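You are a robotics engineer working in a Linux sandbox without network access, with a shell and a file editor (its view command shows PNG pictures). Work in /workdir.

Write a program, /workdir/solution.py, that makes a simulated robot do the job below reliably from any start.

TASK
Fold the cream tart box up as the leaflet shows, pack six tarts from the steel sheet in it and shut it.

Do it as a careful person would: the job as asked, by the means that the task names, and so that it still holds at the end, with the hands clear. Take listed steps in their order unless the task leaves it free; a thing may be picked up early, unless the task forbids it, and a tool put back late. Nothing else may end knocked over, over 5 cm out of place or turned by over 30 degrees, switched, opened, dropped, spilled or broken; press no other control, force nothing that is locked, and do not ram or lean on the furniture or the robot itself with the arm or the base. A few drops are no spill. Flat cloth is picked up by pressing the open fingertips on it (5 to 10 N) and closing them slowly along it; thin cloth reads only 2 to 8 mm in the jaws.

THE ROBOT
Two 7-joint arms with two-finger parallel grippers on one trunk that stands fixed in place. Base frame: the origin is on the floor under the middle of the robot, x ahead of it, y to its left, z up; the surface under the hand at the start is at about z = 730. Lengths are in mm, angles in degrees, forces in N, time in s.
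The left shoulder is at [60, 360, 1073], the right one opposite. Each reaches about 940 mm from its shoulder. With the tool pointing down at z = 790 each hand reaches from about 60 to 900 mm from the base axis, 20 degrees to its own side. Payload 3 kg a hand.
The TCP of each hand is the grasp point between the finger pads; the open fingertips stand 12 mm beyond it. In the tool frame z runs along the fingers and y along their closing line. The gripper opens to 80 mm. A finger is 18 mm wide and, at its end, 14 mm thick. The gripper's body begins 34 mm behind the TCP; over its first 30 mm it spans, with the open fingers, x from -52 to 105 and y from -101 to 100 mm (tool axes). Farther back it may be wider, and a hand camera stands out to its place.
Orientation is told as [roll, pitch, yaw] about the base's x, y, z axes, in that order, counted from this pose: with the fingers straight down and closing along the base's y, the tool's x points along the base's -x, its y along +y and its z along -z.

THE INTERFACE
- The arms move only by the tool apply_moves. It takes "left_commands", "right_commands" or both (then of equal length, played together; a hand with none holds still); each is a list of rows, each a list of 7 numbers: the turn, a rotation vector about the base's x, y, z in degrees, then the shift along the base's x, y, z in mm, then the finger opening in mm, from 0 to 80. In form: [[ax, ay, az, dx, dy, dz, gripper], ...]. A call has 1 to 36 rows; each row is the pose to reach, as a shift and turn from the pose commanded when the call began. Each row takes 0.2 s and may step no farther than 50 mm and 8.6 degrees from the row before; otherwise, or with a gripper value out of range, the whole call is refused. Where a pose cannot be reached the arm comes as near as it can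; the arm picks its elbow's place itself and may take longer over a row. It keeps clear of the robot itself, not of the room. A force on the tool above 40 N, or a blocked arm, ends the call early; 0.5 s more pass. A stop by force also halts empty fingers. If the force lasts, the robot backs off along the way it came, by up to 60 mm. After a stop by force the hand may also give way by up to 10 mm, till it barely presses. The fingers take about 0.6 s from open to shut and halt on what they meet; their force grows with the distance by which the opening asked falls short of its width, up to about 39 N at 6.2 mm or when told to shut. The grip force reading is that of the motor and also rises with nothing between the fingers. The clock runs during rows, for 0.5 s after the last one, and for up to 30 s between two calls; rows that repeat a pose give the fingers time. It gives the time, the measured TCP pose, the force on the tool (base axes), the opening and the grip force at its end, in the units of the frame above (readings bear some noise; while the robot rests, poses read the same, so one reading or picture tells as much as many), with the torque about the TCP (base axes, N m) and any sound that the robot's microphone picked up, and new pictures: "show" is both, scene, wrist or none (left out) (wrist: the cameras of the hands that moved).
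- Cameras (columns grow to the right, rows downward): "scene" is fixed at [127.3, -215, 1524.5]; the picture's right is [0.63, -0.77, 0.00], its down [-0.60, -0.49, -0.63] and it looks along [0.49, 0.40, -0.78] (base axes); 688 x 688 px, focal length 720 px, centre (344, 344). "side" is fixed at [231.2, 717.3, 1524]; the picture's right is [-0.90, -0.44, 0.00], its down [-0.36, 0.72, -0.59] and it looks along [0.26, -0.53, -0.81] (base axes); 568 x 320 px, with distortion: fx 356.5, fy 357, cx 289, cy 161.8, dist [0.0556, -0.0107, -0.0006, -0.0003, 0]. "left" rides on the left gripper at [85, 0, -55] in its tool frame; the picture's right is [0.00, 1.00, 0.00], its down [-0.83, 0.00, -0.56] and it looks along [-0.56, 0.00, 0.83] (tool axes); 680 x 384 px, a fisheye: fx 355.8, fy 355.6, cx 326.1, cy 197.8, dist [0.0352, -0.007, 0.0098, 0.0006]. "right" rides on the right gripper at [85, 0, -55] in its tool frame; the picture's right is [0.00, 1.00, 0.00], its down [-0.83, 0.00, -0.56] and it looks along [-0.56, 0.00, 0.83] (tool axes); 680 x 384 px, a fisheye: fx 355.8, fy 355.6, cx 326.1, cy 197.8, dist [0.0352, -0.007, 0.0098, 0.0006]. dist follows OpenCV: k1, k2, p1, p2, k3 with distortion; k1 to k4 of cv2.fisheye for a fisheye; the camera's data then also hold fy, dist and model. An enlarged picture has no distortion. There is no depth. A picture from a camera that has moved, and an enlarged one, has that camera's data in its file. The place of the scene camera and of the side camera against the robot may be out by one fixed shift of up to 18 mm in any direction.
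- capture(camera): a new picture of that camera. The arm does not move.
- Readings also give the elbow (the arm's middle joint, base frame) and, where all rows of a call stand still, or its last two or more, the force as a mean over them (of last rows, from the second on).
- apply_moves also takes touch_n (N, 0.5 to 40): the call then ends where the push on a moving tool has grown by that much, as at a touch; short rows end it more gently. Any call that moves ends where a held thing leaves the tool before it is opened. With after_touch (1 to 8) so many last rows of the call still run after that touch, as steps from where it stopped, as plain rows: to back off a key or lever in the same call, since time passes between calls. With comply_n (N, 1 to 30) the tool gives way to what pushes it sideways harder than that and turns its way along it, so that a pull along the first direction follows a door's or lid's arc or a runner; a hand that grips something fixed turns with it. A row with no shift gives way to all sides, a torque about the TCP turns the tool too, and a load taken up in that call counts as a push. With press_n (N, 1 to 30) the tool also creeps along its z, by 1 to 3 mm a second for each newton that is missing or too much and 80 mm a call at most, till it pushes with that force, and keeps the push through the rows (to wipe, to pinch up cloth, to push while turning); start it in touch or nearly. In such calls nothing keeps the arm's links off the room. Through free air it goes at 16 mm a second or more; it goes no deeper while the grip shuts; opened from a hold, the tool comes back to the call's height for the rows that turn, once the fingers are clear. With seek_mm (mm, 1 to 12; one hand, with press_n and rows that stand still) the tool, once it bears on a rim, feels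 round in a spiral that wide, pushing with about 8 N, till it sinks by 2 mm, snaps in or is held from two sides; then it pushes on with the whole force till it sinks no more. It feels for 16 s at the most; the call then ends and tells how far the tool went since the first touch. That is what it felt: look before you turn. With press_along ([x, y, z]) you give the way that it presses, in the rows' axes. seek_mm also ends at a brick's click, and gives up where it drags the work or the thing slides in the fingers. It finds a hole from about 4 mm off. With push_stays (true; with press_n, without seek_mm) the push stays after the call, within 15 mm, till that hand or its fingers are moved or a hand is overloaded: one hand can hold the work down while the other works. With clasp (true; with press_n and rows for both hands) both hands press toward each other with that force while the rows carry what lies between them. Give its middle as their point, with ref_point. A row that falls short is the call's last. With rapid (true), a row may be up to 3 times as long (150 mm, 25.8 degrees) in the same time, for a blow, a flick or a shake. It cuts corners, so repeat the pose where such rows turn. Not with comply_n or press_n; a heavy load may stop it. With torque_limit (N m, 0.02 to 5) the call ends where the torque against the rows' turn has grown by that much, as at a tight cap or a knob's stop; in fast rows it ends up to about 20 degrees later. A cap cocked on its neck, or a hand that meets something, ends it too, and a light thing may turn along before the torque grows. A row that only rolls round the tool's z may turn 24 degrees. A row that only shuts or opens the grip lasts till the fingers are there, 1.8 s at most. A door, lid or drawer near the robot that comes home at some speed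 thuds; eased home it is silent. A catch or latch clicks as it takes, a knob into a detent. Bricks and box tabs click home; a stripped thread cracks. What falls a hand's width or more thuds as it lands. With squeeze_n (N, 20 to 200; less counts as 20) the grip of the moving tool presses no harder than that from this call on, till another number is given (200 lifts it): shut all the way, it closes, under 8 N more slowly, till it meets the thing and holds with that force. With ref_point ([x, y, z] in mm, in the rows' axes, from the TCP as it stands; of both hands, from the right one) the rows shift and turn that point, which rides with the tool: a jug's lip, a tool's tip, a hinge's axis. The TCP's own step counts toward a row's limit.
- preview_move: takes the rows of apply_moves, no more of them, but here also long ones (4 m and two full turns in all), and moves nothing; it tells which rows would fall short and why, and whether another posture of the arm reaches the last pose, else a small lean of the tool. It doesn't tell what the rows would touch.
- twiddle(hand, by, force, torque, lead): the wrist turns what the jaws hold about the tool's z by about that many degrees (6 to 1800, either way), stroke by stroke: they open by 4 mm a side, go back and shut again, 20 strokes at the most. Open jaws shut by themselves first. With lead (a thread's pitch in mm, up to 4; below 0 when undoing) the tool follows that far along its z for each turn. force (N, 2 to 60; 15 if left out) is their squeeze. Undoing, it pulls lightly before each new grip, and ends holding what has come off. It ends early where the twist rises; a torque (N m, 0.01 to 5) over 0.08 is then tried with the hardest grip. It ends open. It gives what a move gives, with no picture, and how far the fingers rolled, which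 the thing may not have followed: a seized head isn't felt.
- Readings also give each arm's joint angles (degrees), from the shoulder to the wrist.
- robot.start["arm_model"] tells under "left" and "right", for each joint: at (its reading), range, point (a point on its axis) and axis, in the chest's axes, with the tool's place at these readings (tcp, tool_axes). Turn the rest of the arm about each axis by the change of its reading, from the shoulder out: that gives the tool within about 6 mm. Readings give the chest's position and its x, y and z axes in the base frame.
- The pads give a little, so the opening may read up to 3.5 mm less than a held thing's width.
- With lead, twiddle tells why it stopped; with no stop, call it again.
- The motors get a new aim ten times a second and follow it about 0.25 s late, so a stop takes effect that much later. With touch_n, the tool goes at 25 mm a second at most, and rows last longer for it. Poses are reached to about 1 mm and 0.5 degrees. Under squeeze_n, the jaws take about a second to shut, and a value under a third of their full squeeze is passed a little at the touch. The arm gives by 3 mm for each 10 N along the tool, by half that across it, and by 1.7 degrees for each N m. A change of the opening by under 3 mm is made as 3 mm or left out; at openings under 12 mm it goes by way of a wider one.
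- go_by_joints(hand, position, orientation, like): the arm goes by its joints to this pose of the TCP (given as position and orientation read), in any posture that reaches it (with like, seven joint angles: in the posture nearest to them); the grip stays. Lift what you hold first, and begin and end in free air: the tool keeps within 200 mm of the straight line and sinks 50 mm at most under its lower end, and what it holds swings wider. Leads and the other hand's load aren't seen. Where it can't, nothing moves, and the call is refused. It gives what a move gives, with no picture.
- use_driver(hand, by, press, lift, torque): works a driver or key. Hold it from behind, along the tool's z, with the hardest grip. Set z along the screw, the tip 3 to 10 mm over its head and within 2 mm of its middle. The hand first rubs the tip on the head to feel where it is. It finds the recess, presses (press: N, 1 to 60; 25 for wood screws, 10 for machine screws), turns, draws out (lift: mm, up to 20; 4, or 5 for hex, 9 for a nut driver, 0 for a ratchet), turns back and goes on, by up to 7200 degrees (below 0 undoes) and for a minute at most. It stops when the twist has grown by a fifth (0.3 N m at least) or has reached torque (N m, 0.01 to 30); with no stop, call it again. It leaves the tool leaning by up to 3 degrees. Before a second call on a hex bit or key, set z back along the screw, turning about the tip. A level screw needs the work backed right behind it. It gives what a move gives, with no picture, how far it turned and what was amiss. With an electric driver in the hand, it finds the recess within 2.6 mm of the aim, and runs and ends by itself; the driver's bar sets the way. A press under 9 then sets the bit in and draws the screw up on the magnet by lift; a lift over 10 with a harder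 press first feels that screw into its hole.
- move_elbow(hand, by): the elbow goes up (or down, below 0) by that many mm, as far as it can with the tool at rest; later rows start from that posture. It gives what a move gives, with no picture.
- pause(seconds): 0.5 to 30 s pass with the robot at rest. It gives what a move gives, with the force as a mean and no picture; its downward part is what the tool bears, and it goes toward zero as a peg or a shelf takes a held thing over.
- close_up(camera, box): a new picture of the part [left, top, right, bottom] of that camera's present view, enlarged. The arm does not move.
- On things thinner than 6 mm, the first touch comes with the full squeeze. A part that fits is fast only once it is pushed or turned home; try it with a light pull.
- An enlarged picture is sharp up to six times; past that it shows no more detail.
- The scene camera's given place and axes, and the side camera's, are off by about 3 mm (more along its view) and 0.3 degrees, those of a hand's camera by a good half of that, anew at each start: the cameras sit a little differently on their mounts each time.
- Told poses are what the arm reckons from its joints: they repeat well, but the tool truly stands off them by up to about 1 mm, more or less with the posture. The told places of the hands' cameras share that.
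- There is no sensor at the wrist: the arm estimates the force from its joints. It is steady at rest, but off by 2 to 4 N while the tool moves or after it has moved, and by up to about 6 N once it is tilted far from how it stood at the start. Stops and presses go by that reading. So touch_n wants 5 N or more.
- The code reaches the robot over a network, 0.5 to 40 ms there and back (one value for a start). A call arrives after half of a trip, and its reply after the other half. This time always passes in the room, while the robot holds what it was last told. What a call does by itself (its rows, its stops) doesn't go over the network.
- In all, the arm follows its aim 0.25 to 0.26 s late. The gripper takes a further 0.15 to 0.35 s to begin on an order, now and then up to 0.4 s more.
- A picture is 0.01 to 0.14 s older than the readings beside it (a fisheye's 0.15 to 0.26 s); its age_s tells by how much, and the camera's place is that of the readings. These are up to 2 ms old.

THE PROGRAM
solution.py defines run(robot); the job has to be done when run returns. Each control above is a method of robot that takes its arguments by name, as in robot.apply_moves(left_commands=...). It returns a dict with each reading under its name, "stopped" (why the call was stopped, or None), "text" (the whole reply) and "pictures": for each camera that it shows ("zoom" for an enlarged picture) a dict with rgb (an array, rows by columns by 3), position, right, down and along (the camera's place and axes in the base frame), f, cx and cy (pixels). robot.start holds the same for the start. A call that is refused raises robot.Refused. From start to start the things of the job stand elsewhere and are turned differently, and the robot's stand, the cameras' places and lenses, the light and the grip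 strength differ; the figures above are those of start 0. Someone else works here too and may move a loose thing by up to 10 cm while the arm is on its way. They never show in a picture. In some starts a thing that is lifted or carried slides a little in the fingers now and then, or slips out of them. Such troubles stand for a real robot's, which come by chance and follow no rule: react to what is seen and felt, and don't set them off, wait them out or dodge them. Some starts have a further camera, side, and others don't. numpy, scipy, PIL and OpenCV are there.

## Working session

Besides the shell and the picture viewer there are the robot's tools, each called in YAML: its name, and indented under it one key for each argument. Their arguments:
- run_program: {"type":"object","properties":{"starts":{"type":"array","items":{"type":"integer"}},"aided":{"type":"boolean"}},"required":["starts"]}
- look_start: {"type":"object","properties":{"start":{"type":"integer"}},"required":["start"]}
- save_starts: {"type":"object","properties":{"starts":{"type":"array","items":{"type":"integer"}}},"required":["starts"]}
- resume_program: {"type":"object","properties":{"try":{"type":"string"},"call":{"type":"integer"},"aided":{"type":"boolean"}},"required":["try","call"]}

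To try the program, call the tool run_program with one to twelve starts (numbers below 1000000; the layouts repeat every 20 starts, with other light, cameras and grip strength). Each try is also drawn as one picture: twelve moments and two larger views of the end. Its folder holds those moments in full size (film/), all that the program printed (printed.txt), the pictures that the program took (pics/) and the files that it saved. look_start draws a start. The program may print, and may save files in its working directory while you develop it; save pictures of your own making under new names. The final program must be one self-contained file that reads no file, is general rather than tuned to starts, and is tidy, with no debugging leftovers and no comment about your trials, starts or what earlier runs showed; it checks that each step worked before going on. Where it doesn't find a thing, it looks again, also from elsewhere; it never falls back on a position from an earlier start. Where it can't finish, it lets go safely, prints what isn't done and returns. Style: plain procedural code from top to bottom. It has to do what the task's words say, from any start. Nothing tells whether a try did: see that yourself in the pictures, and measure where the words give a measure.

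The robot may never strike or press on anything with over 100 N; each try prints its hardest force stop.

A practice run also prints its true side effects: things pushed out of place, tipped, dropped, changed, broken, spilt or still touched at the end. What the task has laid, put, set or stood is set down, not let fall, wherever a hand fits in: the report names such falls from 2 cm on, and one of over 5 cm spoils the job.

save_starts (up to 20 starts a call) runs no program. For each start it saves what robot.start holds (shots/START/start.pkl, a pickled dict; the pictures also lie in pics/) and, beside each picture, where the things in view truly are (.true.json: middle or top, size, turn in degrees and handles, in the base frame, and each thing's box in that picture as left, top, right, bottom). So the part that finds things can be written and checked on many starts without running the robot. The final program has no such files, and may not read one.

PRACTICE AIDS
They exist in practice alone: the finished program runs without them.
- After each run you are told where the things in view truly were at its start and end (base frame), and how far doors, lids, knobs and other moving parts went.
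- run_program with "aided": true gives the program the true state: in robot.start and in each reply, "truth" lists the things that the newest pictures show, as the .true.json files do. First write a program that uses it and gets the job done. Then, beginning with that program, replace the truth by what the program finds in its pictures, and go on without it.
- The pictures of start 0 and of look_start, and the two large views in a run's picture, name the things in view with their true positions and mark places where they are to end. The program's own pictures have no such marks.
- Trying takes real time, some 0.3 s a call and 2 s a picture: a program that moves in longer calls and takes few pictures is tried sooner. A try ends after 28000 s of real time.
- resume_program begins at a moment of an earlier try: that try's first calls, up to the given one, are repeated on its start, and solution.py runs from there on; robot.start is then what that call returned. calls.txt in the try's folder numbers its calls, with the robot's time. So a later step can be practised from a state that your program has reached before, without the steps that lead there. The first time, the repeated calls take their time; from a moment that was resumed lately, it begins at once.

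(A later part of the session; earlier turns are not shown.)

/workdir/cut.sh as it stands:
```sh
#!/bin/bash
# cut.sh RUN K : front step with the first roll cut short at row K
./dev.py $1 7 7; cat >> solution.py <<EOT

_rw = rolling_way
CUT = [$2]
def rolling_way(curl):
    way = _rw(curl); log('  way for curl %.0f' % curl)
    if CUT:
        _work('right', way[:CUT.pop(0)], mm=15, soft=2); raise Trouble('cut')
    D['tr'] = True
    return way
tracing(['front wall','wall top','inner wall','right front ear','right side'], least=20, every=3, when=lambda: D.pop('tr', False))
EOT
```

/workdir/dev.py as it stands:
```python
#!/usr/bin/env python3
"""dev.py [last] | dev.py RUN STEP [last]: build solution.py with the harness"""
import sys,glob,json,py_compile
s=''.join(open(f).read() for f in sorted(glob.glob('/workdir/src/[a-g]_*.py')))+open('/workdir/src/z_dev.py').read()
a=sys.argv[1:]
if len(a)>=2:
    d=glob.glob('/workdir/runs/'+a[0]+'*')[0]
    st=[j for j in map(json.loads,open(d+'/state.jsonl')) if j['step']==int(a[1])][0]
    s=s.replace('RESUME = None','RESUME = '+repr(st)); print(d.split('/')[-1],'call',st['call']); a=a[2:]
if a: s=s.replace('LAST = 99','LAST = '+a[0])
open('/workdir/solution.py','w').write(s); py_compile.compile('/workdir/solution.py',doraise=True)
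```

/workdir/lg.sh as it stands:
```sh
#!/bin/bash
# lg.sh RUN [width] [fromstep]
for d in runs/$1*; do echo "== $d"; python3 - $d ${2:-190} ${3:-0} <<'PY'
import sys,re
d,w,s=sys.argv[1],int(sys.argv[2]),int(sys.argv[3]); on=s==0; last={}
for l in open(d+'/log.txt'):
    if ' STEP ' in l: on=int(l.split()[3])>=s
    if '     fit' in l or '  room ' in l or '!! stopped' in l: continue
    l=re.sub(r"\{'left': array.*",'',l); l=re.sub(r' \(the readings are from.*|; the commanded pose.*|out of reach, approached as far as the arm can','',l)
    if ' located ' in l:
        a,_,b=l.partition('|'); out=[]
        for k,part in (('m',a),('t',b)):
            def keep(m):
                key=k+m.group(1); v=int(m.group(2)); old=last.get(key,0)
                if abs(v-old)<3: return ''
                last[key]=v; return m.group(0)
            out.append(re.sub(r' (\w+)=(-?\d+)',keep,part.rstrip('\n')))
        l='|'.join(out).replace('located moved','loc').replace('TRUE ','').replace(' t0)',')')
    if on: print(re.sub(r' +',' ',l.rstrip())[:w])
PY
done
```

```bash
cd /workdir && ./lg.sh 118 170 7 | head -40;  ./cut.sh 116_start56 43
```

```text
== runs/118_start56
 184 379 STEP 7 do_front
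 198 397 pushed 11 [ -1. -15. 3.]
 201 404 way for curl 0
 205 416 PRINT Trouble: cut
 212 427 loc 2.8 (456.5 204.2 12.5) ls=87 rs=78 rbe=82 lbe=82 rfe=82 lfe=82 | (456 204 12) rfe=85 rs=79 lfe=80 lbe=88 wt=10 rbe=91 ls=87
 227 446 pushed 13 [ -2. -18. 4.]
 230 453 way for curl 0
 232 455 tr r [ -67.8 -216.8 5.8] F [-0. -0. -1.] fw=3 wt=12 iw=1 rfe=85 rs=79
 234 456 tr r [ -68.1 -201.7 13.4] F [-0. -2. -2.] fw=3 wt=13 iw=1 rfe=85 rs=79
 236 457 tr r [ -67.5 -196.1 29. ] F [-1. -3. -1.] fw=3 wt=17 iw=4 rfe=85 rs=79
 238 458 tr r [ -67.7 -184.8 44.9] F [-1. -4. -1.] fw=3 wt=25 iw=9 rfe=85 rs=79
 240 460 tr r [ -67.8 -171.1 60. ] F [ 0. -5. -1.] fw=18 wt=31 iw=12 rfe=85 rs=79
 242 461 tr r [ -67.8 -150. 73. ] F [-0. -3. 0.] fw=36 wt=33 iw=12 rfe=85 rs=79
 244 462 tr r [ -67.8 -125.7 81. ] F [ 0. -4. 0.] fw=59 wt=29 iw=9 rfe=85 rs=79
 246 463 tr r [ -67.8 -105.3 81.9] F [ 0. -3. 1.] fw=75 wt=28 iw=8 rfe=86 rs=79
 248 464 tr r [-68. -88.8 77.5] F [ 1. -2. 3.] fw=87 wt=27 iw=8 rfe=90 rs=79
 250 466 tr r [-67.7 -76.6 68.9] F [-1. -1. 4.] fw=91 wt=38 iw=12 rfe=96 rs=79
 252 467 tr r [-67.6 -68.9 55.2] F [0. 1. 4.] fw=90 wt=59 iw=14 rfe=98 rs=83
 254 468 tr r [-67.7 -69.6 42.3] F [1. 1. 5.] fw=86 wt=91 iw=11 rfe=91 rs=89
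 256 469 tr r [-66.9 -69.7 33.5] F [-2. -0. 9.] fw=88 wt=98 iw=26 rfe=90 rs=90
 258 470 tr r [-67.4 -68.7 22.2] F [0. 1. 3.] fw=88 wt=98 iw=46 rfe=90 rs=90
 260 471 tr r [-67.4 -69.3 12.6] F [0. 2. 2.] fw=88 wt=98 iw=57 rfe=90 rs=90
 268 481 !! ['heard: click, click']
 279 499 loc 0.5 (456.8 204.1 12.6) rs=89 fw=89 wt=84 iw=95 | (457 204 13) rfe=90 rs=89 lfe=90 fw=89 wt=81 iw=98
 289 511 loc 0.4 (457.0 204.5 12.5) | (457 204 13) wt=86 iw=92
 289 511 STEP 8 do_flap left wing
 289 511 PRINT The box is folded, packed and shut.
116_start56 call 184
```

resume_program:
  try: "116_start56"
  call: 184
  aided: true

```text
start 56: the program ran to its end; ended at 495 s after 87 calls; force stops 0; side effects: none; picture: runs/119_start56/film.png
truly, at the start (base frame, mm): cream tart box middle [480.0, 106.0, 731.0], turned 11.0 degrees; tart middle [554.0, -132.0, 744.0], turned -18.0 degrees; cream tart box inside top [480.0, 107.0, 733.0], turned 11.0 degrees; tart middle [627.0, -136.0, 744.0], turned -68.0 degrees; tart middle [481.0, -128.0, 744.0], turned 32.0 degrees; tart middle [623.0, -210.0, 744.0], turned -93.0 degrees; tart middle [550.0, -206.0, 744.0], turned -43.0 degrees; tart middle [477.0, -202.0, 744.0], turned 7.0 degrees; cream tart box front wall middle [499.0, 8.0, 731.0], turned to -0.0 degrees (shut 90.0, open 0.0); cream tart box wall top middle [504.0, -17.0, 731.0], turned to -0.0 degrees (shut 90.0, open 0.0); cream tart box left side middle [368.0, 84.0, 731.0], turned to 0.0 degrees (shut 90.0, open 0.0); cream tart box inner wall middle [509.0, -42.0, 731.0], turned to 0.0 degrees (shut 90.0, open 0.0); cream tart box left front ear middle [387.0, -16.0, 731.0], turned to -0.0 degrees (shut 90.0, open 0.0); cream tart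 box right side middle [592.0, 127.0, 731.0], turned to 0.0 degrees (shut 90.0, open 0.0); cream tart box back wall middle [462.0, 203.0, 731.0], turned to -0.0 degrees (shut 90.0, open 0.0); cream tart box right front ear middle [611.0, 27.0, 731.0], turned to -0.0 degrees (shut 90.0, open 0.0)
truly, at the end (base frame, mm): cream tart box middle [458.0, 203.0, 732.0], turned 12.0 degrees; tart middle [554.0, -132.0, 744.0], turned -18.0 degrees; cream tart box inside top [457.0, 205.0, 733.0], turned 12.0 degrees; tart middle [627.0, -136.0, 744.0], turned -68.0 degrees; tart middle [481.0, -128.0, 744.0], turned 32.0 degrees; tart middle [623.0, -210.0, 744.0], turned -93.0 degrees; tart middle [550.0, -206.0, 744.0], turned -43.0 degrees; tart middle [477.0, -202.0, 744.0], turned 7.0 degrees; cream tart box wall top middle [474.0, 131.0, 777.0], turned to 86.2 degrees (shut 90.0, open 0.0); cream tart box left side middle [368.0, 183.0, 754.0], turned to 89.0 degrees (shut 90.0, open 0.0); cream tart box left front ear middle [412.0, 118.0, 754.0], turned to 89.6 degrees (shut 90.0, open 0.0); cream tart box inner wall middle [473.0, 135.0, 755.0], turned to 92.9 degrees (shut 90.0, open 0.0); cream tart box front wall middle [474.0, 128.0, 754.0], turned to 89.3 degrees (shut 90.0, open 0.0); cream tart box left back ear middle [377.0, 260.0, 754.0], turned to 91.0 degrees (shut 90.0, open 0.0); cream tart box right front ear middle [535.0, 145.0, 754.0], turned to 89.6 degrees (shut 90.0, open 0.0); cream tart box lid flap middle [397.0, 479.0, 732.0], turned to 0.2 degrees (shut 90.0, open 0.0)
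truly, parts that move: cream tart box front wall turns from 90 (shut) to 0 (open) degrees: -0 at the start, -0 to 90.6 on the way, 89.3 at the end; cream tart box wall top turns from 90 (shut) to 0 (open) degrees: -0 at the start, -0 to 97.5 on the way, 86.2 at the end; cream tart box left side turns from 90 (shut) to 0 (open) degrees: 0 at the start, 0 to 90.2 on the way, 89 at the end; cream tart box inner wall turns from 90 (shut) to 0 (open) degrees: 0 at the start, 0 to 105.2 on the way, 92.9 at the end; cream tart box left front ear turns from 90 (shut) to 0 (open) degrees: -0 at the start, -0 to 97 on the way, 89.6 at the end; cream tart box right side turns from 90 (shut) to 0 (open) degrees: 0 at the start, 0 to 89.1 on the way, 89.1 at the end; cream tart box back wall turns from 90 (shut) to 0 (open) degrees: -0 at the start, -0 to 1.3 on the way, -0 at the end; cream tart box right front ear turns from 90 (shut) to 0 (open) degrees: -0 at the start, -0 to 90 on the way, 89.6 at the end
Trouble: cut
The box is folded, packed and shut.
```

```bash
cd /workdir && ./lg.sh 119 170 7 | head -40
```

```text
== runs/119_start56
 184 379 STEP 7 do_front
 198 397 pushed 11 [ -1. -15. 2.]
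 201 404 way for curl 0
 206 420 PRINT Trouble: cut
 213 431 loc 1.5 (456.8 202.8 12.4) ls=85 rs=87 rbe=82 lbe=82 rfe=82 lfe=82 fw=36 wt=49 iw=9 | (457 203 12) rfe=85 rs=87 lfe=81 fw=37 lbe=88 wt=41 rbe=91 ls=86 iw=18
 222 442 way for curl 58
 224 444 tr r [ -68.4 -196.1 64. ] F [ 0. -0. -1.] fw=37 wt=41 iw=19 rfe=85 rs=87
 226 446 tr r [ -67.9 -123.3 44.7] F [ 0. -2. 1.] fw=46 wt=54 iw=24 rfe=85 rs=87
 228 447 tr r [ -68. -108.5 44.2] F [-1. -1. 0.] fw=57 wt=61 iw=26 rfe=85 rs=87
 230 448 tr r [-68. -93.5 44.6] F [ 1. -2. 1.] fw=70 wt=66 iw=26 rfe=87 rs=87
 232 450 tr r [-68. -79.4 44.4] F [-0. -3. 2.] fw=80 wt=66 iw=26 rfe=88 rs=86
 234 451 tr r [-67.8 -64.9 44.5] F [ 0. -3. 2.] fw=84 wt=63 iw=29 rfe=89 rs=86
 236 452 tr r [-68.2 -64.6 42. ] F [-0. -2. 0.] fw=84 wt=71 iw=33 rfe=89 rs=86
 238 453 tr r [-68.3 -64.6 37. ] F [ 0. -2. 2.] fw=86 wt=80 iw=38 rfe=89 rs=88
 240 454 tr r [-68.2 -63.3 24.5] F [-1. 1. 2.] fw=87 wt=88 iw=49 rfe=89 rs=89
 242 455 tr r [-68.6 -65.2 12.3] F [-1. 1. 3.] fw=88 wt=97 iw=57 rfe=90 rs=90
 250 466 !! ['heard: click, click']
 261 484 loc 0.8 (457.5 203.1 12.4) ls=89 fw=89 wt=84 iw=95 | (458 203 12) rfe=90 lfe=90 fw=89 wt=81 ls=89 iw=98
 271 495 loc 0.2 (457.7 203.3 12.4) | (458 203 12) wt=86 iw=93
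 271 495 STEP 8 do_flap left wing
 271 495 PRINT The box is folded, packed and shut.
```

```bash
cd /workdir; wc -l src/*.py; cat mk.sh dev.py lg.sh sm.sh fn.sh; ls runs | tail -5
```

```text
  265 src/a_motion.py
  346 src/b_vision.py
  183 src/c_plan.py
  270 src/d_look.py
  289 src/e_fold.py
  228 src/f_pack.py
  130 src/g_run.py
   34 src/t_guard.py
   62 src/t_guard2.py
   23 src/t_survey.py
    7 src/t_x.py
  102 src/z_dev.py
 1939 total
#!/bin/bash
cat "$@" > solution.py; python3 -m py_compile solution.py
#!/usr/bin/env python3
"""dev.py [last] | dev.py RUN STEP [last]: build solution.py with the harness"""
import sys,glob,json,py_compile
s=''.join(open(f).read() for f in sorted(glob.glob('/workdir/src/[a-g]_*.py')))+open('/workdir/src/z_dev.py').read()
a=sys.argv[1:]
if len(a)>=2:
    d=glob.glob('/workdir/runs/'+a[0]+'*')[0]
    st=[j for j in map(json.loads,open(d+'/state.jsonl')) if j['step']==int(a[1])][0]
    s=s.replace('RESUME = None','RESUME = '+repr(st)); print(d.split('/')[-1],'call',st['call']); a=a[2:]
if a: s=s.replace('LAST = 99','LAST = '+a[0])
open('/workdir/solution.py','w').write(s); py_compile.compile('/workdir/solution.py',doraise=True)
#!/bin/bash
# lg.sh RUN [width] [fromstep]
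for d in runs/$1*; do echo "== $d"; python3 - $d ${2:-190} ${3:-0} <<'PY'
import sys,re
d,w,s=sys.argv[1],int(sys.argv[2]),int(sys.argv[3]); on=s==0; last={}
for l in open(d+'/log.txt'):
    if ' STEP ' in l: on=int(l.split()[3])>=s
    if '     fit' in l or '  room ' in l or '!! stopped' in l: continue
    l=re.sub(r"\{'left': array.*",'',l); l=re.sub(r' \(the readings are from.*|; the commanded pose.*|out of reach, approached as far as the arm can','',l)
    if ' located ' in l:
        a,_,b=l.partition('|'); out=[]
        for k,part in (('m',a),('t',b)):
            def keep(m):
                key=k+m.group(1); v=int(m.group(2)); old=last.get(key,0)
                if abs(v-old)<3: return ''
                last[key]=v; return m.group(0)
            out.append(re.sub(r' (\w+)=(-?\d+)',keep,part.rstrip('\n')))
        l='|'.join(out).replace('located moved','loc').replace('TRUE ','').replace(' t0)',')')
    if on: print(re.sub(r' +',' ',l.rstrip())[:w])
PY
done
#!/bin/bash
# sm.sh RUN: troubles and counts per step
for d in runs/$1*; do python3 - $d <<'PY'
import sys,re
d=sys.argv[1]; out=[]; cur=None
for l in open(d+'/log.txt'):
    w=l.split()
    if ' STEP ' in l: cur=[w[3],w[0],0,[]]; out.append(cur)
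    elif cur is None: continue
    elif ' located ' in l: cur[2]+=1
    elif ' slide to' in l or ' carry to' in l: cur[2]-=1; cur[3].append('mv')
    elif 'packed and shut' in l: cur[3].append('DONE t=%s'%w[1])
    elif 'left the tool' in l and 'PRINT' not in l: cur[3].append(w[0]+':loss')
    elif 'PRINT' in l: cur[3].append(w[0]+':'+re.sub(r'stopped in row \d+ |the force on the tool passed its limit at| \(the readings.*|; the comm.*|Trouble: ','',l.split('PRINT ')[1].strip())[:60])
    elif 'would meet' in l: cur[3].append(w[0]+':guard')
    elif 'thud' in l: cur[3].append(w[0]+':thud')
    elif 'NOT HELD' in l: cur[3].append(w[0]+':notheld')
for o in out:
    seen={}
    for x in o[3]:
        k=x.split(':',1)[-1]; seen.setdefault(k,[x,0])[1]+=1
    o[3]=[x+('*%d'%n if n>1 else '') for x,n in seen.values()]
print(d[5:],' '.join('[%s@%s%s %s]'%(s,c,' x%d'%n if n>1 else '',', '.join(t)) for s,c,n,t in out if [x for x in t if not x.startswith('mv')] or (n>1 and s!='12') or n>7))
PY
done
m () 
{ 
    awk -v a=$2 -v b=$3 '$1>=a && $1<=b' runs/$1/moves.txt | sed -e 's/  */ /g' -e 's/\[ /[/g' | cut -c1-170;
    echo
}
116_start47
116_start56
117_start56
118_start56
119_start56
```

```bash
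cd /workdir; cat src/a_motion.py src/g_run.py src/z_dev.py
```

```text
"""Fold the cream tart box as the leaflet shows, pack six tarts in it and shut it.

The hand cameras track a hinged model of the box by its outline against the blue mat. Each crease
is over-bent and held, because card springs back, while the other hand pins the box down.

Box frame: the origin is on the table under the middle of the base, y points to the lid, z up.
A hand pose is (TCP, tool axes as columns, finger opening). Lengths are in mm, angles in degrees.
"""
import re
from contextlib import suppress

import cv2
import numpy as np
from scipy.optimize import least_squares
from scipy.sparse import csr_matrix
from scipy.sparse.csgraph import dijkstra
from scipy.spatial.transform import Rotation

X, Y, Z = np.eye(3)
HANDS = ('left', 'right')
OTHER = {'left': 'right', 'right': 'left'}
SIDE = {'left': 1, 'right': -1}
TOOL_DOWN = np.diag([-1.0, 1.0, -1.0])
TABLE = 730.0
CARD = 2.9
TIP = (0, 0, 12)
TIP_FRONT = (-9, 0, 12)
TIP_BACK = (9, 0, 12)
WRIST = (0, 0, -207)

S = {}


class Trouble(Exception):
    """A step did not go as planned and may be tried again."""


class OutOfReach(Trouble):
    """An arm cannot follow its rows."""


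class Unfinished(Exception):
    """The job cannot be finished."""


# ---------------------------------------------------------------- geometry

def unit(v):
    return np.asarray(v, float) / np.linalg.norm(v)


def rot(axis, degrees):
    return cv2.Rodrigues(unit(axis) * np.radians(degrees))[0]


def sin(degrees):
    return np.sin(np.radians(degrees))


def cos(degrees):
    return np.cos(np.radians(degrees))


def wrapped(degrees):
    return (degrees + 180) % 360 - 180


def leaning(camera_side, lean=0):
    """Tool axes with the fingers down, the camera on the given side and the hand leaning to it."""
    side = unit(camera_side)
    z = -side * sin(lean) - Z * cos(lean)
    x = side * cos(lean) - Z * sin(lean)
    return np.stack([x, np.cross(z, x), z], 1)


def to_world(points, box=None):
    box = box or S['box']
    return np.asarray(points, float) @ rot(Z, box['yaw']).T + [box['x'], box['y'], TABLE]


def to_box(points, box=None):
    box = box or S['box']
    return (np.asarray(points, float) - [box['x'], box['y'], TABLE]) @ rot(Z, box['yaw'])


def at(place, axes, opening, point=TIP):
    """The hand pose that puts a point of the tool on a place."""
    return np.asarray(place, float) - axes @ np.asarray(point, float), axes, opening


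def raised(pose, by):
    return pose[0] + Z * by, pose[1], pose[2]


def opened(pose, opening):
    return pose[0], pose[1], opening


def world(pose, box=None):
    """A hand pose of the box frame in the base frame."""
    box = box or S['box']
    return to_world(pose[0], box), rot(Z, box['yaw']) @ pose[1], pose[2]


def above(x, y, height, yaw, opening=80):
    """A pose in the base frame with the fingers down and their tips at a height over the table."""
    return np.array([x, y, TABLE + height + TIP[2]]), rot(Z, yaw) @ TOOL_DOWN, opening


# ---------------------------------------------------------------- moving the arms

def reading(hand, name):
    return np.array(S['reply'][hand + '_' + name], float)


def measured(hand):
    turn = Rotation.from_euler('xyz', reading(hand, 'orientation'), degrees=True).as_matrix()
    return reading(hand, 'position'), turn @ TOOL_DOWN


def tip_height(hand):
    position, axes = measured(hand)
    return (position + axes @ TIP)[2] - TABLE


def box_force(hand):
    return reading(hand, 'contact_force') @ rot(Z, S['box']['yaw'])


def sync(*hands):
    """Count further rows from where the hands are measured to be."""
    for hand in hands:
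        S['aim'][hand] = measured(hand) + (S['aim'][hand][2],)


def rows_through(ways, mm, degrees):
    """Rows in small steps through each hand's poses, with the hands passing their poses together."""
    rows = {hand: [S['aim'][hand]] for hand in ways}
    for index in range(max(len(poses) for poses in ways.values())):
        legs = {hand: (rows[hand][-1], poses[min(index, len(poses) - 1)]) for hand, poses in ways.items()}
        turns = {hand: Rotation.from_matrix(b[1] @ a[1].T).as_rotvec() for hand, (a, b) in legs.items()}
        steps = max(max(np.linalg.norm(b[0] - a[0]) / mm, np.degrees(np.linalg.norm(turns[hand])) / degrees)
                    for hand, (a, b) in legs.items())
        count = max(1, int(np.ceil(steps - 1e-6)))
        for hand, (a, b) in legs.items():
            rows[hand] += [(a[0] + (b[0] - a[0]) * t, Rotation.from_rotvec(turns[hand] * t).as_matrix() @ a[1],
                            a[2] + (b[2] - a[2]) * t) for t in np.arange(1, count + 1) / count]
    return {hand: poses[1:] for hand, poses in rows.items()}


def as_rows(hand, poses):
    origin, axes, _ = S['aim'][hand]
    return [np.r_[Rotation.from_matrix(a @ axes.T).as_rotvec(degrees=True), p - origin, np.clip(g, 0, 80)].tolist()
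            for p, a, g in poses]


def move_both(ways, mm=40, degrees=8, soft=0, **options):
    """Move each given hand through its poses. Raises Trouble where the robot stops or falls short.

    The robot may stop for a lost thing where card or pastry only gives in the grip: soft such stops are passed over.
    """
    rows = rows_through(ways, mm, degrees)
    for first in range(0, max(len(poses) for poses in rows.values()), 36):
        commands = {hand + '_commands': as_rows(hand, poses[first:first + 36]) for hand, poses in rows.items()}
        S['aim'].update({hand: poses[first:first + 36][-1] for hand, poses in rows.items()})
        reply = S['reply'] = S['robot'].apply_moves(**commands, **options)
        S['clicks'] += sum(line.count('click') for line in reply['text'].splitlines() if line.startswith('heard'))
        loss = re.search(r'row (\d+).*left the tool', reply['stopped'] or '')
        if loss and soft:
            rest = {hand: rows.get(hand, [])[first + int(loss[1]) - 1:] or [S['aim'][hand]] for hand in HANDS}
            sync(*HANDS)
            return move_both(rest, mm, degrees, soft - 1, **options)
        if reply['stopped']:
            sync(*HANDS)
            raise (OutOfReach if 'blocked' in reply['stopped'] else Trouble)(reply['stopped'])
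        if 'out of reach' in reply['text'] or any(np.linalg.norm(measured(h)[0] - S['aim'][h][0]) > 20 for h in rows):
            sync(*rows)
            raise OutOfReach('a hand fell short of its aim')


def check_reach(stances):
    """Ask the robot, without moving, whether the arms can go through stances of the box frame."""
    commands = {hand + '_commands': as_rows(hand, [world(stance[hand]) for stance in stances]) for hand in stances[0]}
    if 'would fall short' in S['robot'].preview_move(**commands)['text']:
        raise OutOfReach('the arms have too little room here')


def move(hand, poses, **options):
    move_both({hand: poses}, **options)


def work(hand, poses, **options):
    """Move a hand through poses of the box frame."""
    move(hand, [world(pose) for pose in poses], **options)


def pause(seconds):
    S['reply'] = S['robot'].pause(seconds=seconds)


def bearing_of(hand, position):
    x, y, _ = position - S['shoulder'][hand]
    return np.degrees(np.arctan2(y, x))


def yaw_of(hand, pose):
    """The hand's turn about the vertical, counted within the range of its wrist."""
    middle = bearing_of(hand, pose[0]) - 45 * SIDE[hand]
    return middle + wrapped(np.degrees(np.arctan2(-pose[1][1, 0], -pose[1][0, 0])) - middle)


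def arm_at(hand, joints):
    """The TCP, the tool axes and the elbow at these joint angles."""
    model = S['arms'][hand]
    points = np.array(list(model['point']) + [model['tcp']], float)
    axes = np.array(model['axis'], float)
    tool = np.array(model['tool_axes'], float).T
    for i in range(7):
        turn = rot(axes[i], joints[i] - model['at'][i])
        points[i + 1:] = (points[i + 1:] - points[i]) @ turn.T + points[i]
        axes[i + 1:] = axes[i + 1:] @ turn.T
        tool = turn @ tool
    return points[7] + S['chest'], tool, points[3] + S['chest']


def set_posture(hand, tilt=0):
    """High over the table, give the arm a plain posture with its elbow up, or tilted outward by an angle."""
    position, axes, _ = S['aim'][hand]
    wanted = arm_shape(hand, position[None], axes[None], tilt)[0][0]
    if np.linalg.norm(reading(hand, 'elbow') - wanted) < 20 and abs(reading(hand, 'joint angles')[2]) < 25:
        return
    low, high = np.array(S['arms'][hand]['range'], float).T
    bearing = bearing_of(hand, position)
    guess = [-SIDE[hand] * bearing, 25, 0, 120, 0, 40, SIDE[hand] * (yaw_of(hand, S['aim'][hand]) - bearing)]

    def misfit(joints):
        tcp, tool, elbow = arm_at(hand, joints)
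        return np.r_[3 * (tcp - position), 900 * Rotation.from_matrix(tool @ axes.T).as_rotvec(),
                     0.2 * (elbow - wanted), 0.03 * joints[2]]

    joints = least_squares(misfit, np.clip(guess, low + 1, high - 1), bounds=(low, high), xtol=1e-4).x
    orientation = Rotation.from_matrix(axes @ TOOL_DOWN).as_euler('xyz', degrees=True)
    try:
        S['reply'] = S['robot'].go_by_joints(hand=hand, position=position.tolist(),
                                             orientation=orientation.tolist(), like=joints.tolist())
    except S['robot'].Refused:
        return
    sync(hand)


def route(hand, goal, height):
    """Up to a height, across with the wrist turning inside its range, and down to the goal. At no height, straight there."""
    if not height:
        return [goal] * 3
    start = S['aim'][hand]
    up, down = (raised(pose, max(0, TABLE + height + TIP[2] - pose[0][2])) for pose in (start, goal))
    first, last = yaw_of(hand, start), yaw_of(hand, goal)
    across = [(up[0] + (down[0] - up[0]) * t, rot(Z, first + (last - first) * t) @ TOOL_DOWN, goal[2]) for t in (1 / 3, 2 / 3)]
    return [up, *across, down, goal, goal, goal]


def go(goals, height=90):
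    """Bring hands to their goals through free air, with the fingertips at least this high on the way."""
    move_both({hand: route(hand, goal, height) for hand, goal in goals.items()})
    sync(*goals)


# ---------------------------------------------------------------- the job

TRIES = 8
FOLD_YAWS, LID_YAWS = (0, 95), (-5, 15)
LOCKED_FRONT = {'front wall': 89, 'wall top': 84, 'inner wall': 95, 'left side': 89, 'right side': 89}


def attempt(stances, later, yaws, action, *arguments):
    """Make room for a step and run it; where it meets trouble, free the hands. Tells whether it ran through."""
    try:
        make_room(stances, later, yaws)
        action(*arguments)
        return True
    except Trouble as trouble:
        print('Trouble:', trouble)
        if isinstance(trouble, OutOfReach):
            S['shunned'].append(box_place())
        let_go()
        return False


def do_flap(part, least, later, yaws):
    name = part['name']
    for _ in range(TRIES):
        through = attempt(flap_stances(part), later, yaws, fold_flap, part)
        locate([{name: angle} for angle in (least + 10, least + 20, least, least - 12, 40, 25, 10, 0)])
        if through and S['box'][name] >= least:
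            return
    raise Unfinished(f'the {name} does not stay up')


def do_ear(part, later):
    name = part['name']
    for _ in range(TRIES):
        through = attempt(ear_stances(part), later, FOLD_YAWS, fold_ear, part)
        moved = locate([{name: angle} for angle in (82, 40, 20, 0)])
        if through and moved < 12 and S['box'][name] > 60:
            return
    raise Unfinished(f'the {name} is not folded in')


def front_is_up():
    return S['box'].get('front wall') == LOCKED_FRONT['front wall']


def do_front():
    loose = [{'front wall': a, 'wall top': b, 'inner wall': c}
             for a, b, c in ((70, 60, 60), (51, 52, 63), (55, 55, 45), (50, 45, 15), (52, 30, 4), (50, 10, 4), (48, 0, 0),
                             (35, 0, 0), (20, 0, 0), (10, 0, 0), (0, 0, 0))]
    S['clicks'] = 0
    for _ in range(TRIES):
        for hand in HANDS:
            if S['box'].get('front wall', 0) > 20 and S['box'][hand + ' side'] < 83:
                attempt([{hand: on_side(hand)}], front_stances(), FOLD_YAWS, straighten_side, hand)
                locate()
        if not (S['clicks'] and front_is_up()):
            attempt(front_stances(), [], FOLD_YAWS, roll_front)
            locate([LOCKED_FRONT] + loose)
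        if front_is_up():
            through = attempt([{'right': on_rim(45)}], [], (-90, 120), press_front)
            locate([LOCKED_FRONT] + loose)
            if through and S['clicks'] and front_is_up():
                return
    raise Unfinished('the front wall is not locked')


def do_back(later):
    for _ in range(TRIES):
        through = attempt(back_stances(), later, LID_YAWS, raise_back)
        locate([{'back wall': angle, 'lid': 4} for angle in (35, 42, 50, 28, 20, 10, 0)])
        if through and S['box']['back wall'] + S['box']['lid'] > 30:
            return
    raise Unfinished('the back wall does not stay up')


def do_tarts():
    spots = []
    for _ in range(14):
        inside, outside = look_at_tarts()
        if len(inside) >= 6:
            S['sheet top'] = 10
            return
        if outside:
            seen = [to_box([*tart, TABLE])[:2] for tart in inside]
            spot = free_spot(seen + (spots if len(seen) < len(spots) else []))
            if attempt(pack_stances(), shut_stances(), LID_YAWS, pack_tart, outside, spot):
                spots.append(spot[:2])
    raise Unfinished('not all six tarts are packed')


def do_lid():
    for _ in range(TRIES):
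        attempt(shut_stances(), [], LID_YAWS, shut_lid)
        locate([{'back wall': a, 'lid': b} for a, b in ((88, 92), (84, 76), (75, 62), (63, 50), (58, 30), (50, 10), (35, 4))])
        if S['box']['back wall'] + S['box']['lid'] > 168:
            return
    raise Unfinished('the lid is not shut')


def steps():
    walls = [flap_stances(part) for part in SIDES] + [ear_stances(part) for part in EARS] + [front_stances()]
    lid = back_stances() + pack_stances() + shut_stances()
    return ([(survey,)]
            + [(do_flap, part, 70, sum(walls[i + 1:], []), FOLD_YAWS) for i, part in enumerate(SIDES)]
            + [(do_ear, part, sum(walls[i + 3:], [])) for i, part in enumerate(EARS)]
            + [(do_front,)]
            + [(do_flap, part, 78, flap_stances(WINGS[1]), FOLD_YAWS) for part in WINGS]
            + [(do_flap, TUCK, 54, lid, LID_YAWS), (do_back, lid), (do_tarts,), (do_lid,)])


def begin(robot):
    S.update(robot=robot, reply=robot.start, arms=robot.start['arm_model'], chest=np.array(robot.start['chest position']),
             clicks=0, pinning=None, mat={}, mount={hand: np.zeros(7) for hand in HANDS})
    S['at work'] = False
    S['shoulder'] = {hand: S['chest'] + S['arms'][hand]['point'][0] for hand in HANDS}
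    S['aim'] = {hand: measured(hand) + (80,) for hand in HANDS}


def run(robot):
    begin(robot)
    try:
        for action, *arguments in steps():
            S['shunned'] = []
            action(*arguments)
        print('The box is folded, packed and shut.')
    except (Trouble, Unfinished) as reason:
        let_go()
        print('Not done:', reason)


# ---- development harness
import json, time, traceback
np.set_printoptions(precision=1, suppress=True, linewidth=200)
RESUME = None
LAST = 99
D = {'T': {}, 'n': 0, 'tarts': [], 'fmax': 0}
TN = {'lid flap': 'tuck'}
def log(*a):
    with open('log.txt', 'a') as f: print('%4d %5.0f' % (D['n'], S['reply'].get('time', 0)), *a, file=f)
def note(r):
    ts = r.get('truth') or []
    for t in ts:
        n = t['name'].replace('cream tart box ', '')
        n = n.replace('left', 'R').replace('right', 'left').replace('R', 'right').replace('lid wing', 'wing'); n = TN.get(n, n)
        D['T'][n] = t
    if any(t['name'] == 'tart' for t in ts): D['tarts'] = [t['centre'] for t in ts if t['name'] == 'tart']
class Spy:
    def __init__(s, r): s.r = r; s.start = r.start; s.Refused = r.Refused
    def __getattr__(s, k):
        def f(**kw):
            r = getattr(s.r, k)(**kw); D['n'] += 1; note(r)
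            if k == 'preview_move' and 'fall short' in r['text']: log('   !! preview', r['text'][:260].replace('\n', ' '))
            if k == 'apply_moves':
                ls = [l[:150] for l in r['text'].split('\n') if 'short by' in l or 'sound' in l or 'heard' in l]
                if ls or r['stopped']: log('   !!', (r['stopped'] or '')[:150], ls)
                with open('moves.txt', 'a') as o:
                    print(D['n'], '%.1f' % r['time'], [x.name for x in traceback.extract_stack() if x.name not in ('f', 'w', 'move_both', 'move', 'work')][-1], end=' ', file=o)
                    if 'box' in S:
                        keep = S['reply']; S['reply'] = r
                        for h in HANDS:
                            p, A = measured(h); print(h[0].upper() + ('*' if h + '_commands' in kw else ''), to_box(p + A @ TIP), 'F', box_force(h), 'g%.1f/%.1f' % (r[h + '_finger_gap'], r[h + '_finger_force']), 'tl %.0f ey %.0f' % (tilt_of(h), r[h + '_elbow'][1]), end=' | ', file=o)
                        S['reply'] = keep
                    print(file=o)
            return r
        return f
def tilt_of(h):
    m = S['arms'][h]; q = reading(h, 'joint angles'); P = np.array(m['point'], float); A = np.array(m['axis'], float)
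    for i in range(6):
        R = rot(A[i], q[i] - m['at'][i]); P[i + 1:] = (P[i + 1:] - P[i]) @ R.T + P[i]; A[i + 1:] = A[i + 1:] @ R.T
    l = unit(P[5] - P[0]); lev = unit(np.cross(Z, l)); e = P[3] - P[0]
    return np.degrees(np.arctan2(e @ lev, e @ np.cross(l, lev))) * SIDE[h]
def short(n): return ''.join(w[0] for w in n.split()) if ' ' in n else n
def boxstr(b): return '(%.1f %.1f %.1f) ' % (b['x'], b['y'], b['yaw']) + ' '.join('%s=%.0f' % (short(k), v) for k, v in b.items() if k not in PLACE and abs(v) > 0.5)
def truthstr():
    t = D['T'].get('cream tart box')
    if not t: return ''
    return 'TRUE (%d %d %d t%d) ' % (*t['centre'][:2], t['yaw'], t['tilt']) + ' '.join('%s=%.0f' % (short(k), v['now']) for k, v in D['T'].items() if abs(v.get('now', 0)) > 0.5)
def wrap(name, before=None, after=None):
    g = globals()[name]
    def w(*a, **k):
        if before: before(*a, **k)
        r = g(*a, **k)
        if after: after(r, *a, **k)
        return r
    w.__name__ = name; globals()[name] = w
wrap('fit', after=lambda r, *a, **k: D.update(fit=r))
wrap('contradiction', after=lambda r, views, box: log('     fit', boxstr({k: box[k] for k in PLACE}), 'n %d spread %.2f contra %.2f' % (D['fit'][1], D['fit'][2], r)))
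wrap('locate', after=lambda r, *a, **k: log('  located', 'moved %.1f' % r, boxstr(S['box']), '|', truthstr()))
wrap('survey', after=lambda r: log('  survey', boxstr(S['box']), truthstr(), 'edge', S['edge'], 'wall', S['wall'], 'leaflet', np.array(S['leaflet']), np.array(S['sheet'][0]), np.array(S['sheet'][1]), S['mount']))
wrap('confirm_place', after=lambda r, *a, **k: log('     fit hover %.1f' % distance_moved(D['fit'][0], S['box'])))
wrap('slide', before=lambda g: log('  slide to', g))
wrap('carry', before=lambda g, h: log('  carry to', g))
wrap('make_room', after=lambda r, st, la, y: log('  room', tilted_margins(st, [box_place()])[:, 0].round(), '%.0f' % step_margin(st, y, [box_place()])[0]))
wrap('push_edge', after=lambda r, h, p, o: log('  pushed', r, box_force(h).round()))
wrap('look_at_tarts', after=lambda r: log('  tarts in', [to_box([*t, 730])[:2].round().tolist() for t in r[0]], 'out', [t.round().tolist() for t in r[1]], 'TRUE', D['tarts']))
_print = print
def print(*a, **k):
    if 'file' not in k: log('PRINT', *[str(x)[:200] for x in a])
    _print(*a, **k)
_steps = steps
def plain(v):
    if isinstance(v, dict): return {k: plain(x) for k, x in v.items()}
    if isinstance(v, (list, tuple, np.ndarray)): return [plain(x) for x in v]
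    return v.item() if isinstance(v, np.generic) else v
def steps():
    for i, st in enumerate(_steps()):
        if (RESUME and i < RESUME['step']) or i > LAST + 1: continue
        log('STEP', i, st[0].__name__, st[1]['name'] if len(st) > 1 and isinstance(st[1], dict) else '')
        with open('state.jsonl', 'a') as f: _print(json.dumps({'step': i, 'call': D['n'], 'S': plain({k: v for k, v in S.items() if k not in ('robot', 'reply', 'aim', 'views')})}), file=f)
        if i <= LAST: yield st
_begin = begin
def begin(robot):
    robot = Spy(robot); note(robot.start)
    if not RESUME: return _begin(robot)
    S['clicks'] = 0; S['pinning'] = None; S['at work'] = False; S.update(RESUME['S']); D['n'] = RESUME['call']; S.update(robot=robot, reply=robot.start, chest=np.array(S['chest']))
    for k in ('mount', 'shoulder'): S[k] = {h: np.array(v) for h, v in S[k].items()}
    S['aim'] = {h: measured(h) + (min(80, robot.start[h + '_finger_gap']),) for h in HANDS}
_work = work
def tracing(names, least=6, cam='right', every=1, when=lambda: True, skip=0):
    global work
    def work(hand, poses, **k):
        if len(poses) < least or not when(): return _work(hand, poses, **k)
        if skip: _work(hand, poses[:skip], **k)
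        for i in range(skip, len(poses), every):
            _work(hand, poses[i:i + every], **k)
            for c in cam.split(): S['robot'].capture(camera=c)
            p, A = measured(hand)
            log(' tr', hand[0], to_box(p + A @ TIP), 'F', box_force(hand).round(), ' '.join('%s=%.0f' % (short(n), D['T'][n]['now']) for n in names if n in D['T']))
wrap('free_spot', after=lambda r, i: log('  spot', np.array(r)))
wrap('tart_is_held', after=lambda r: log('     fit held', r) if r else log('  NOT HELD', D['tarts']))
```

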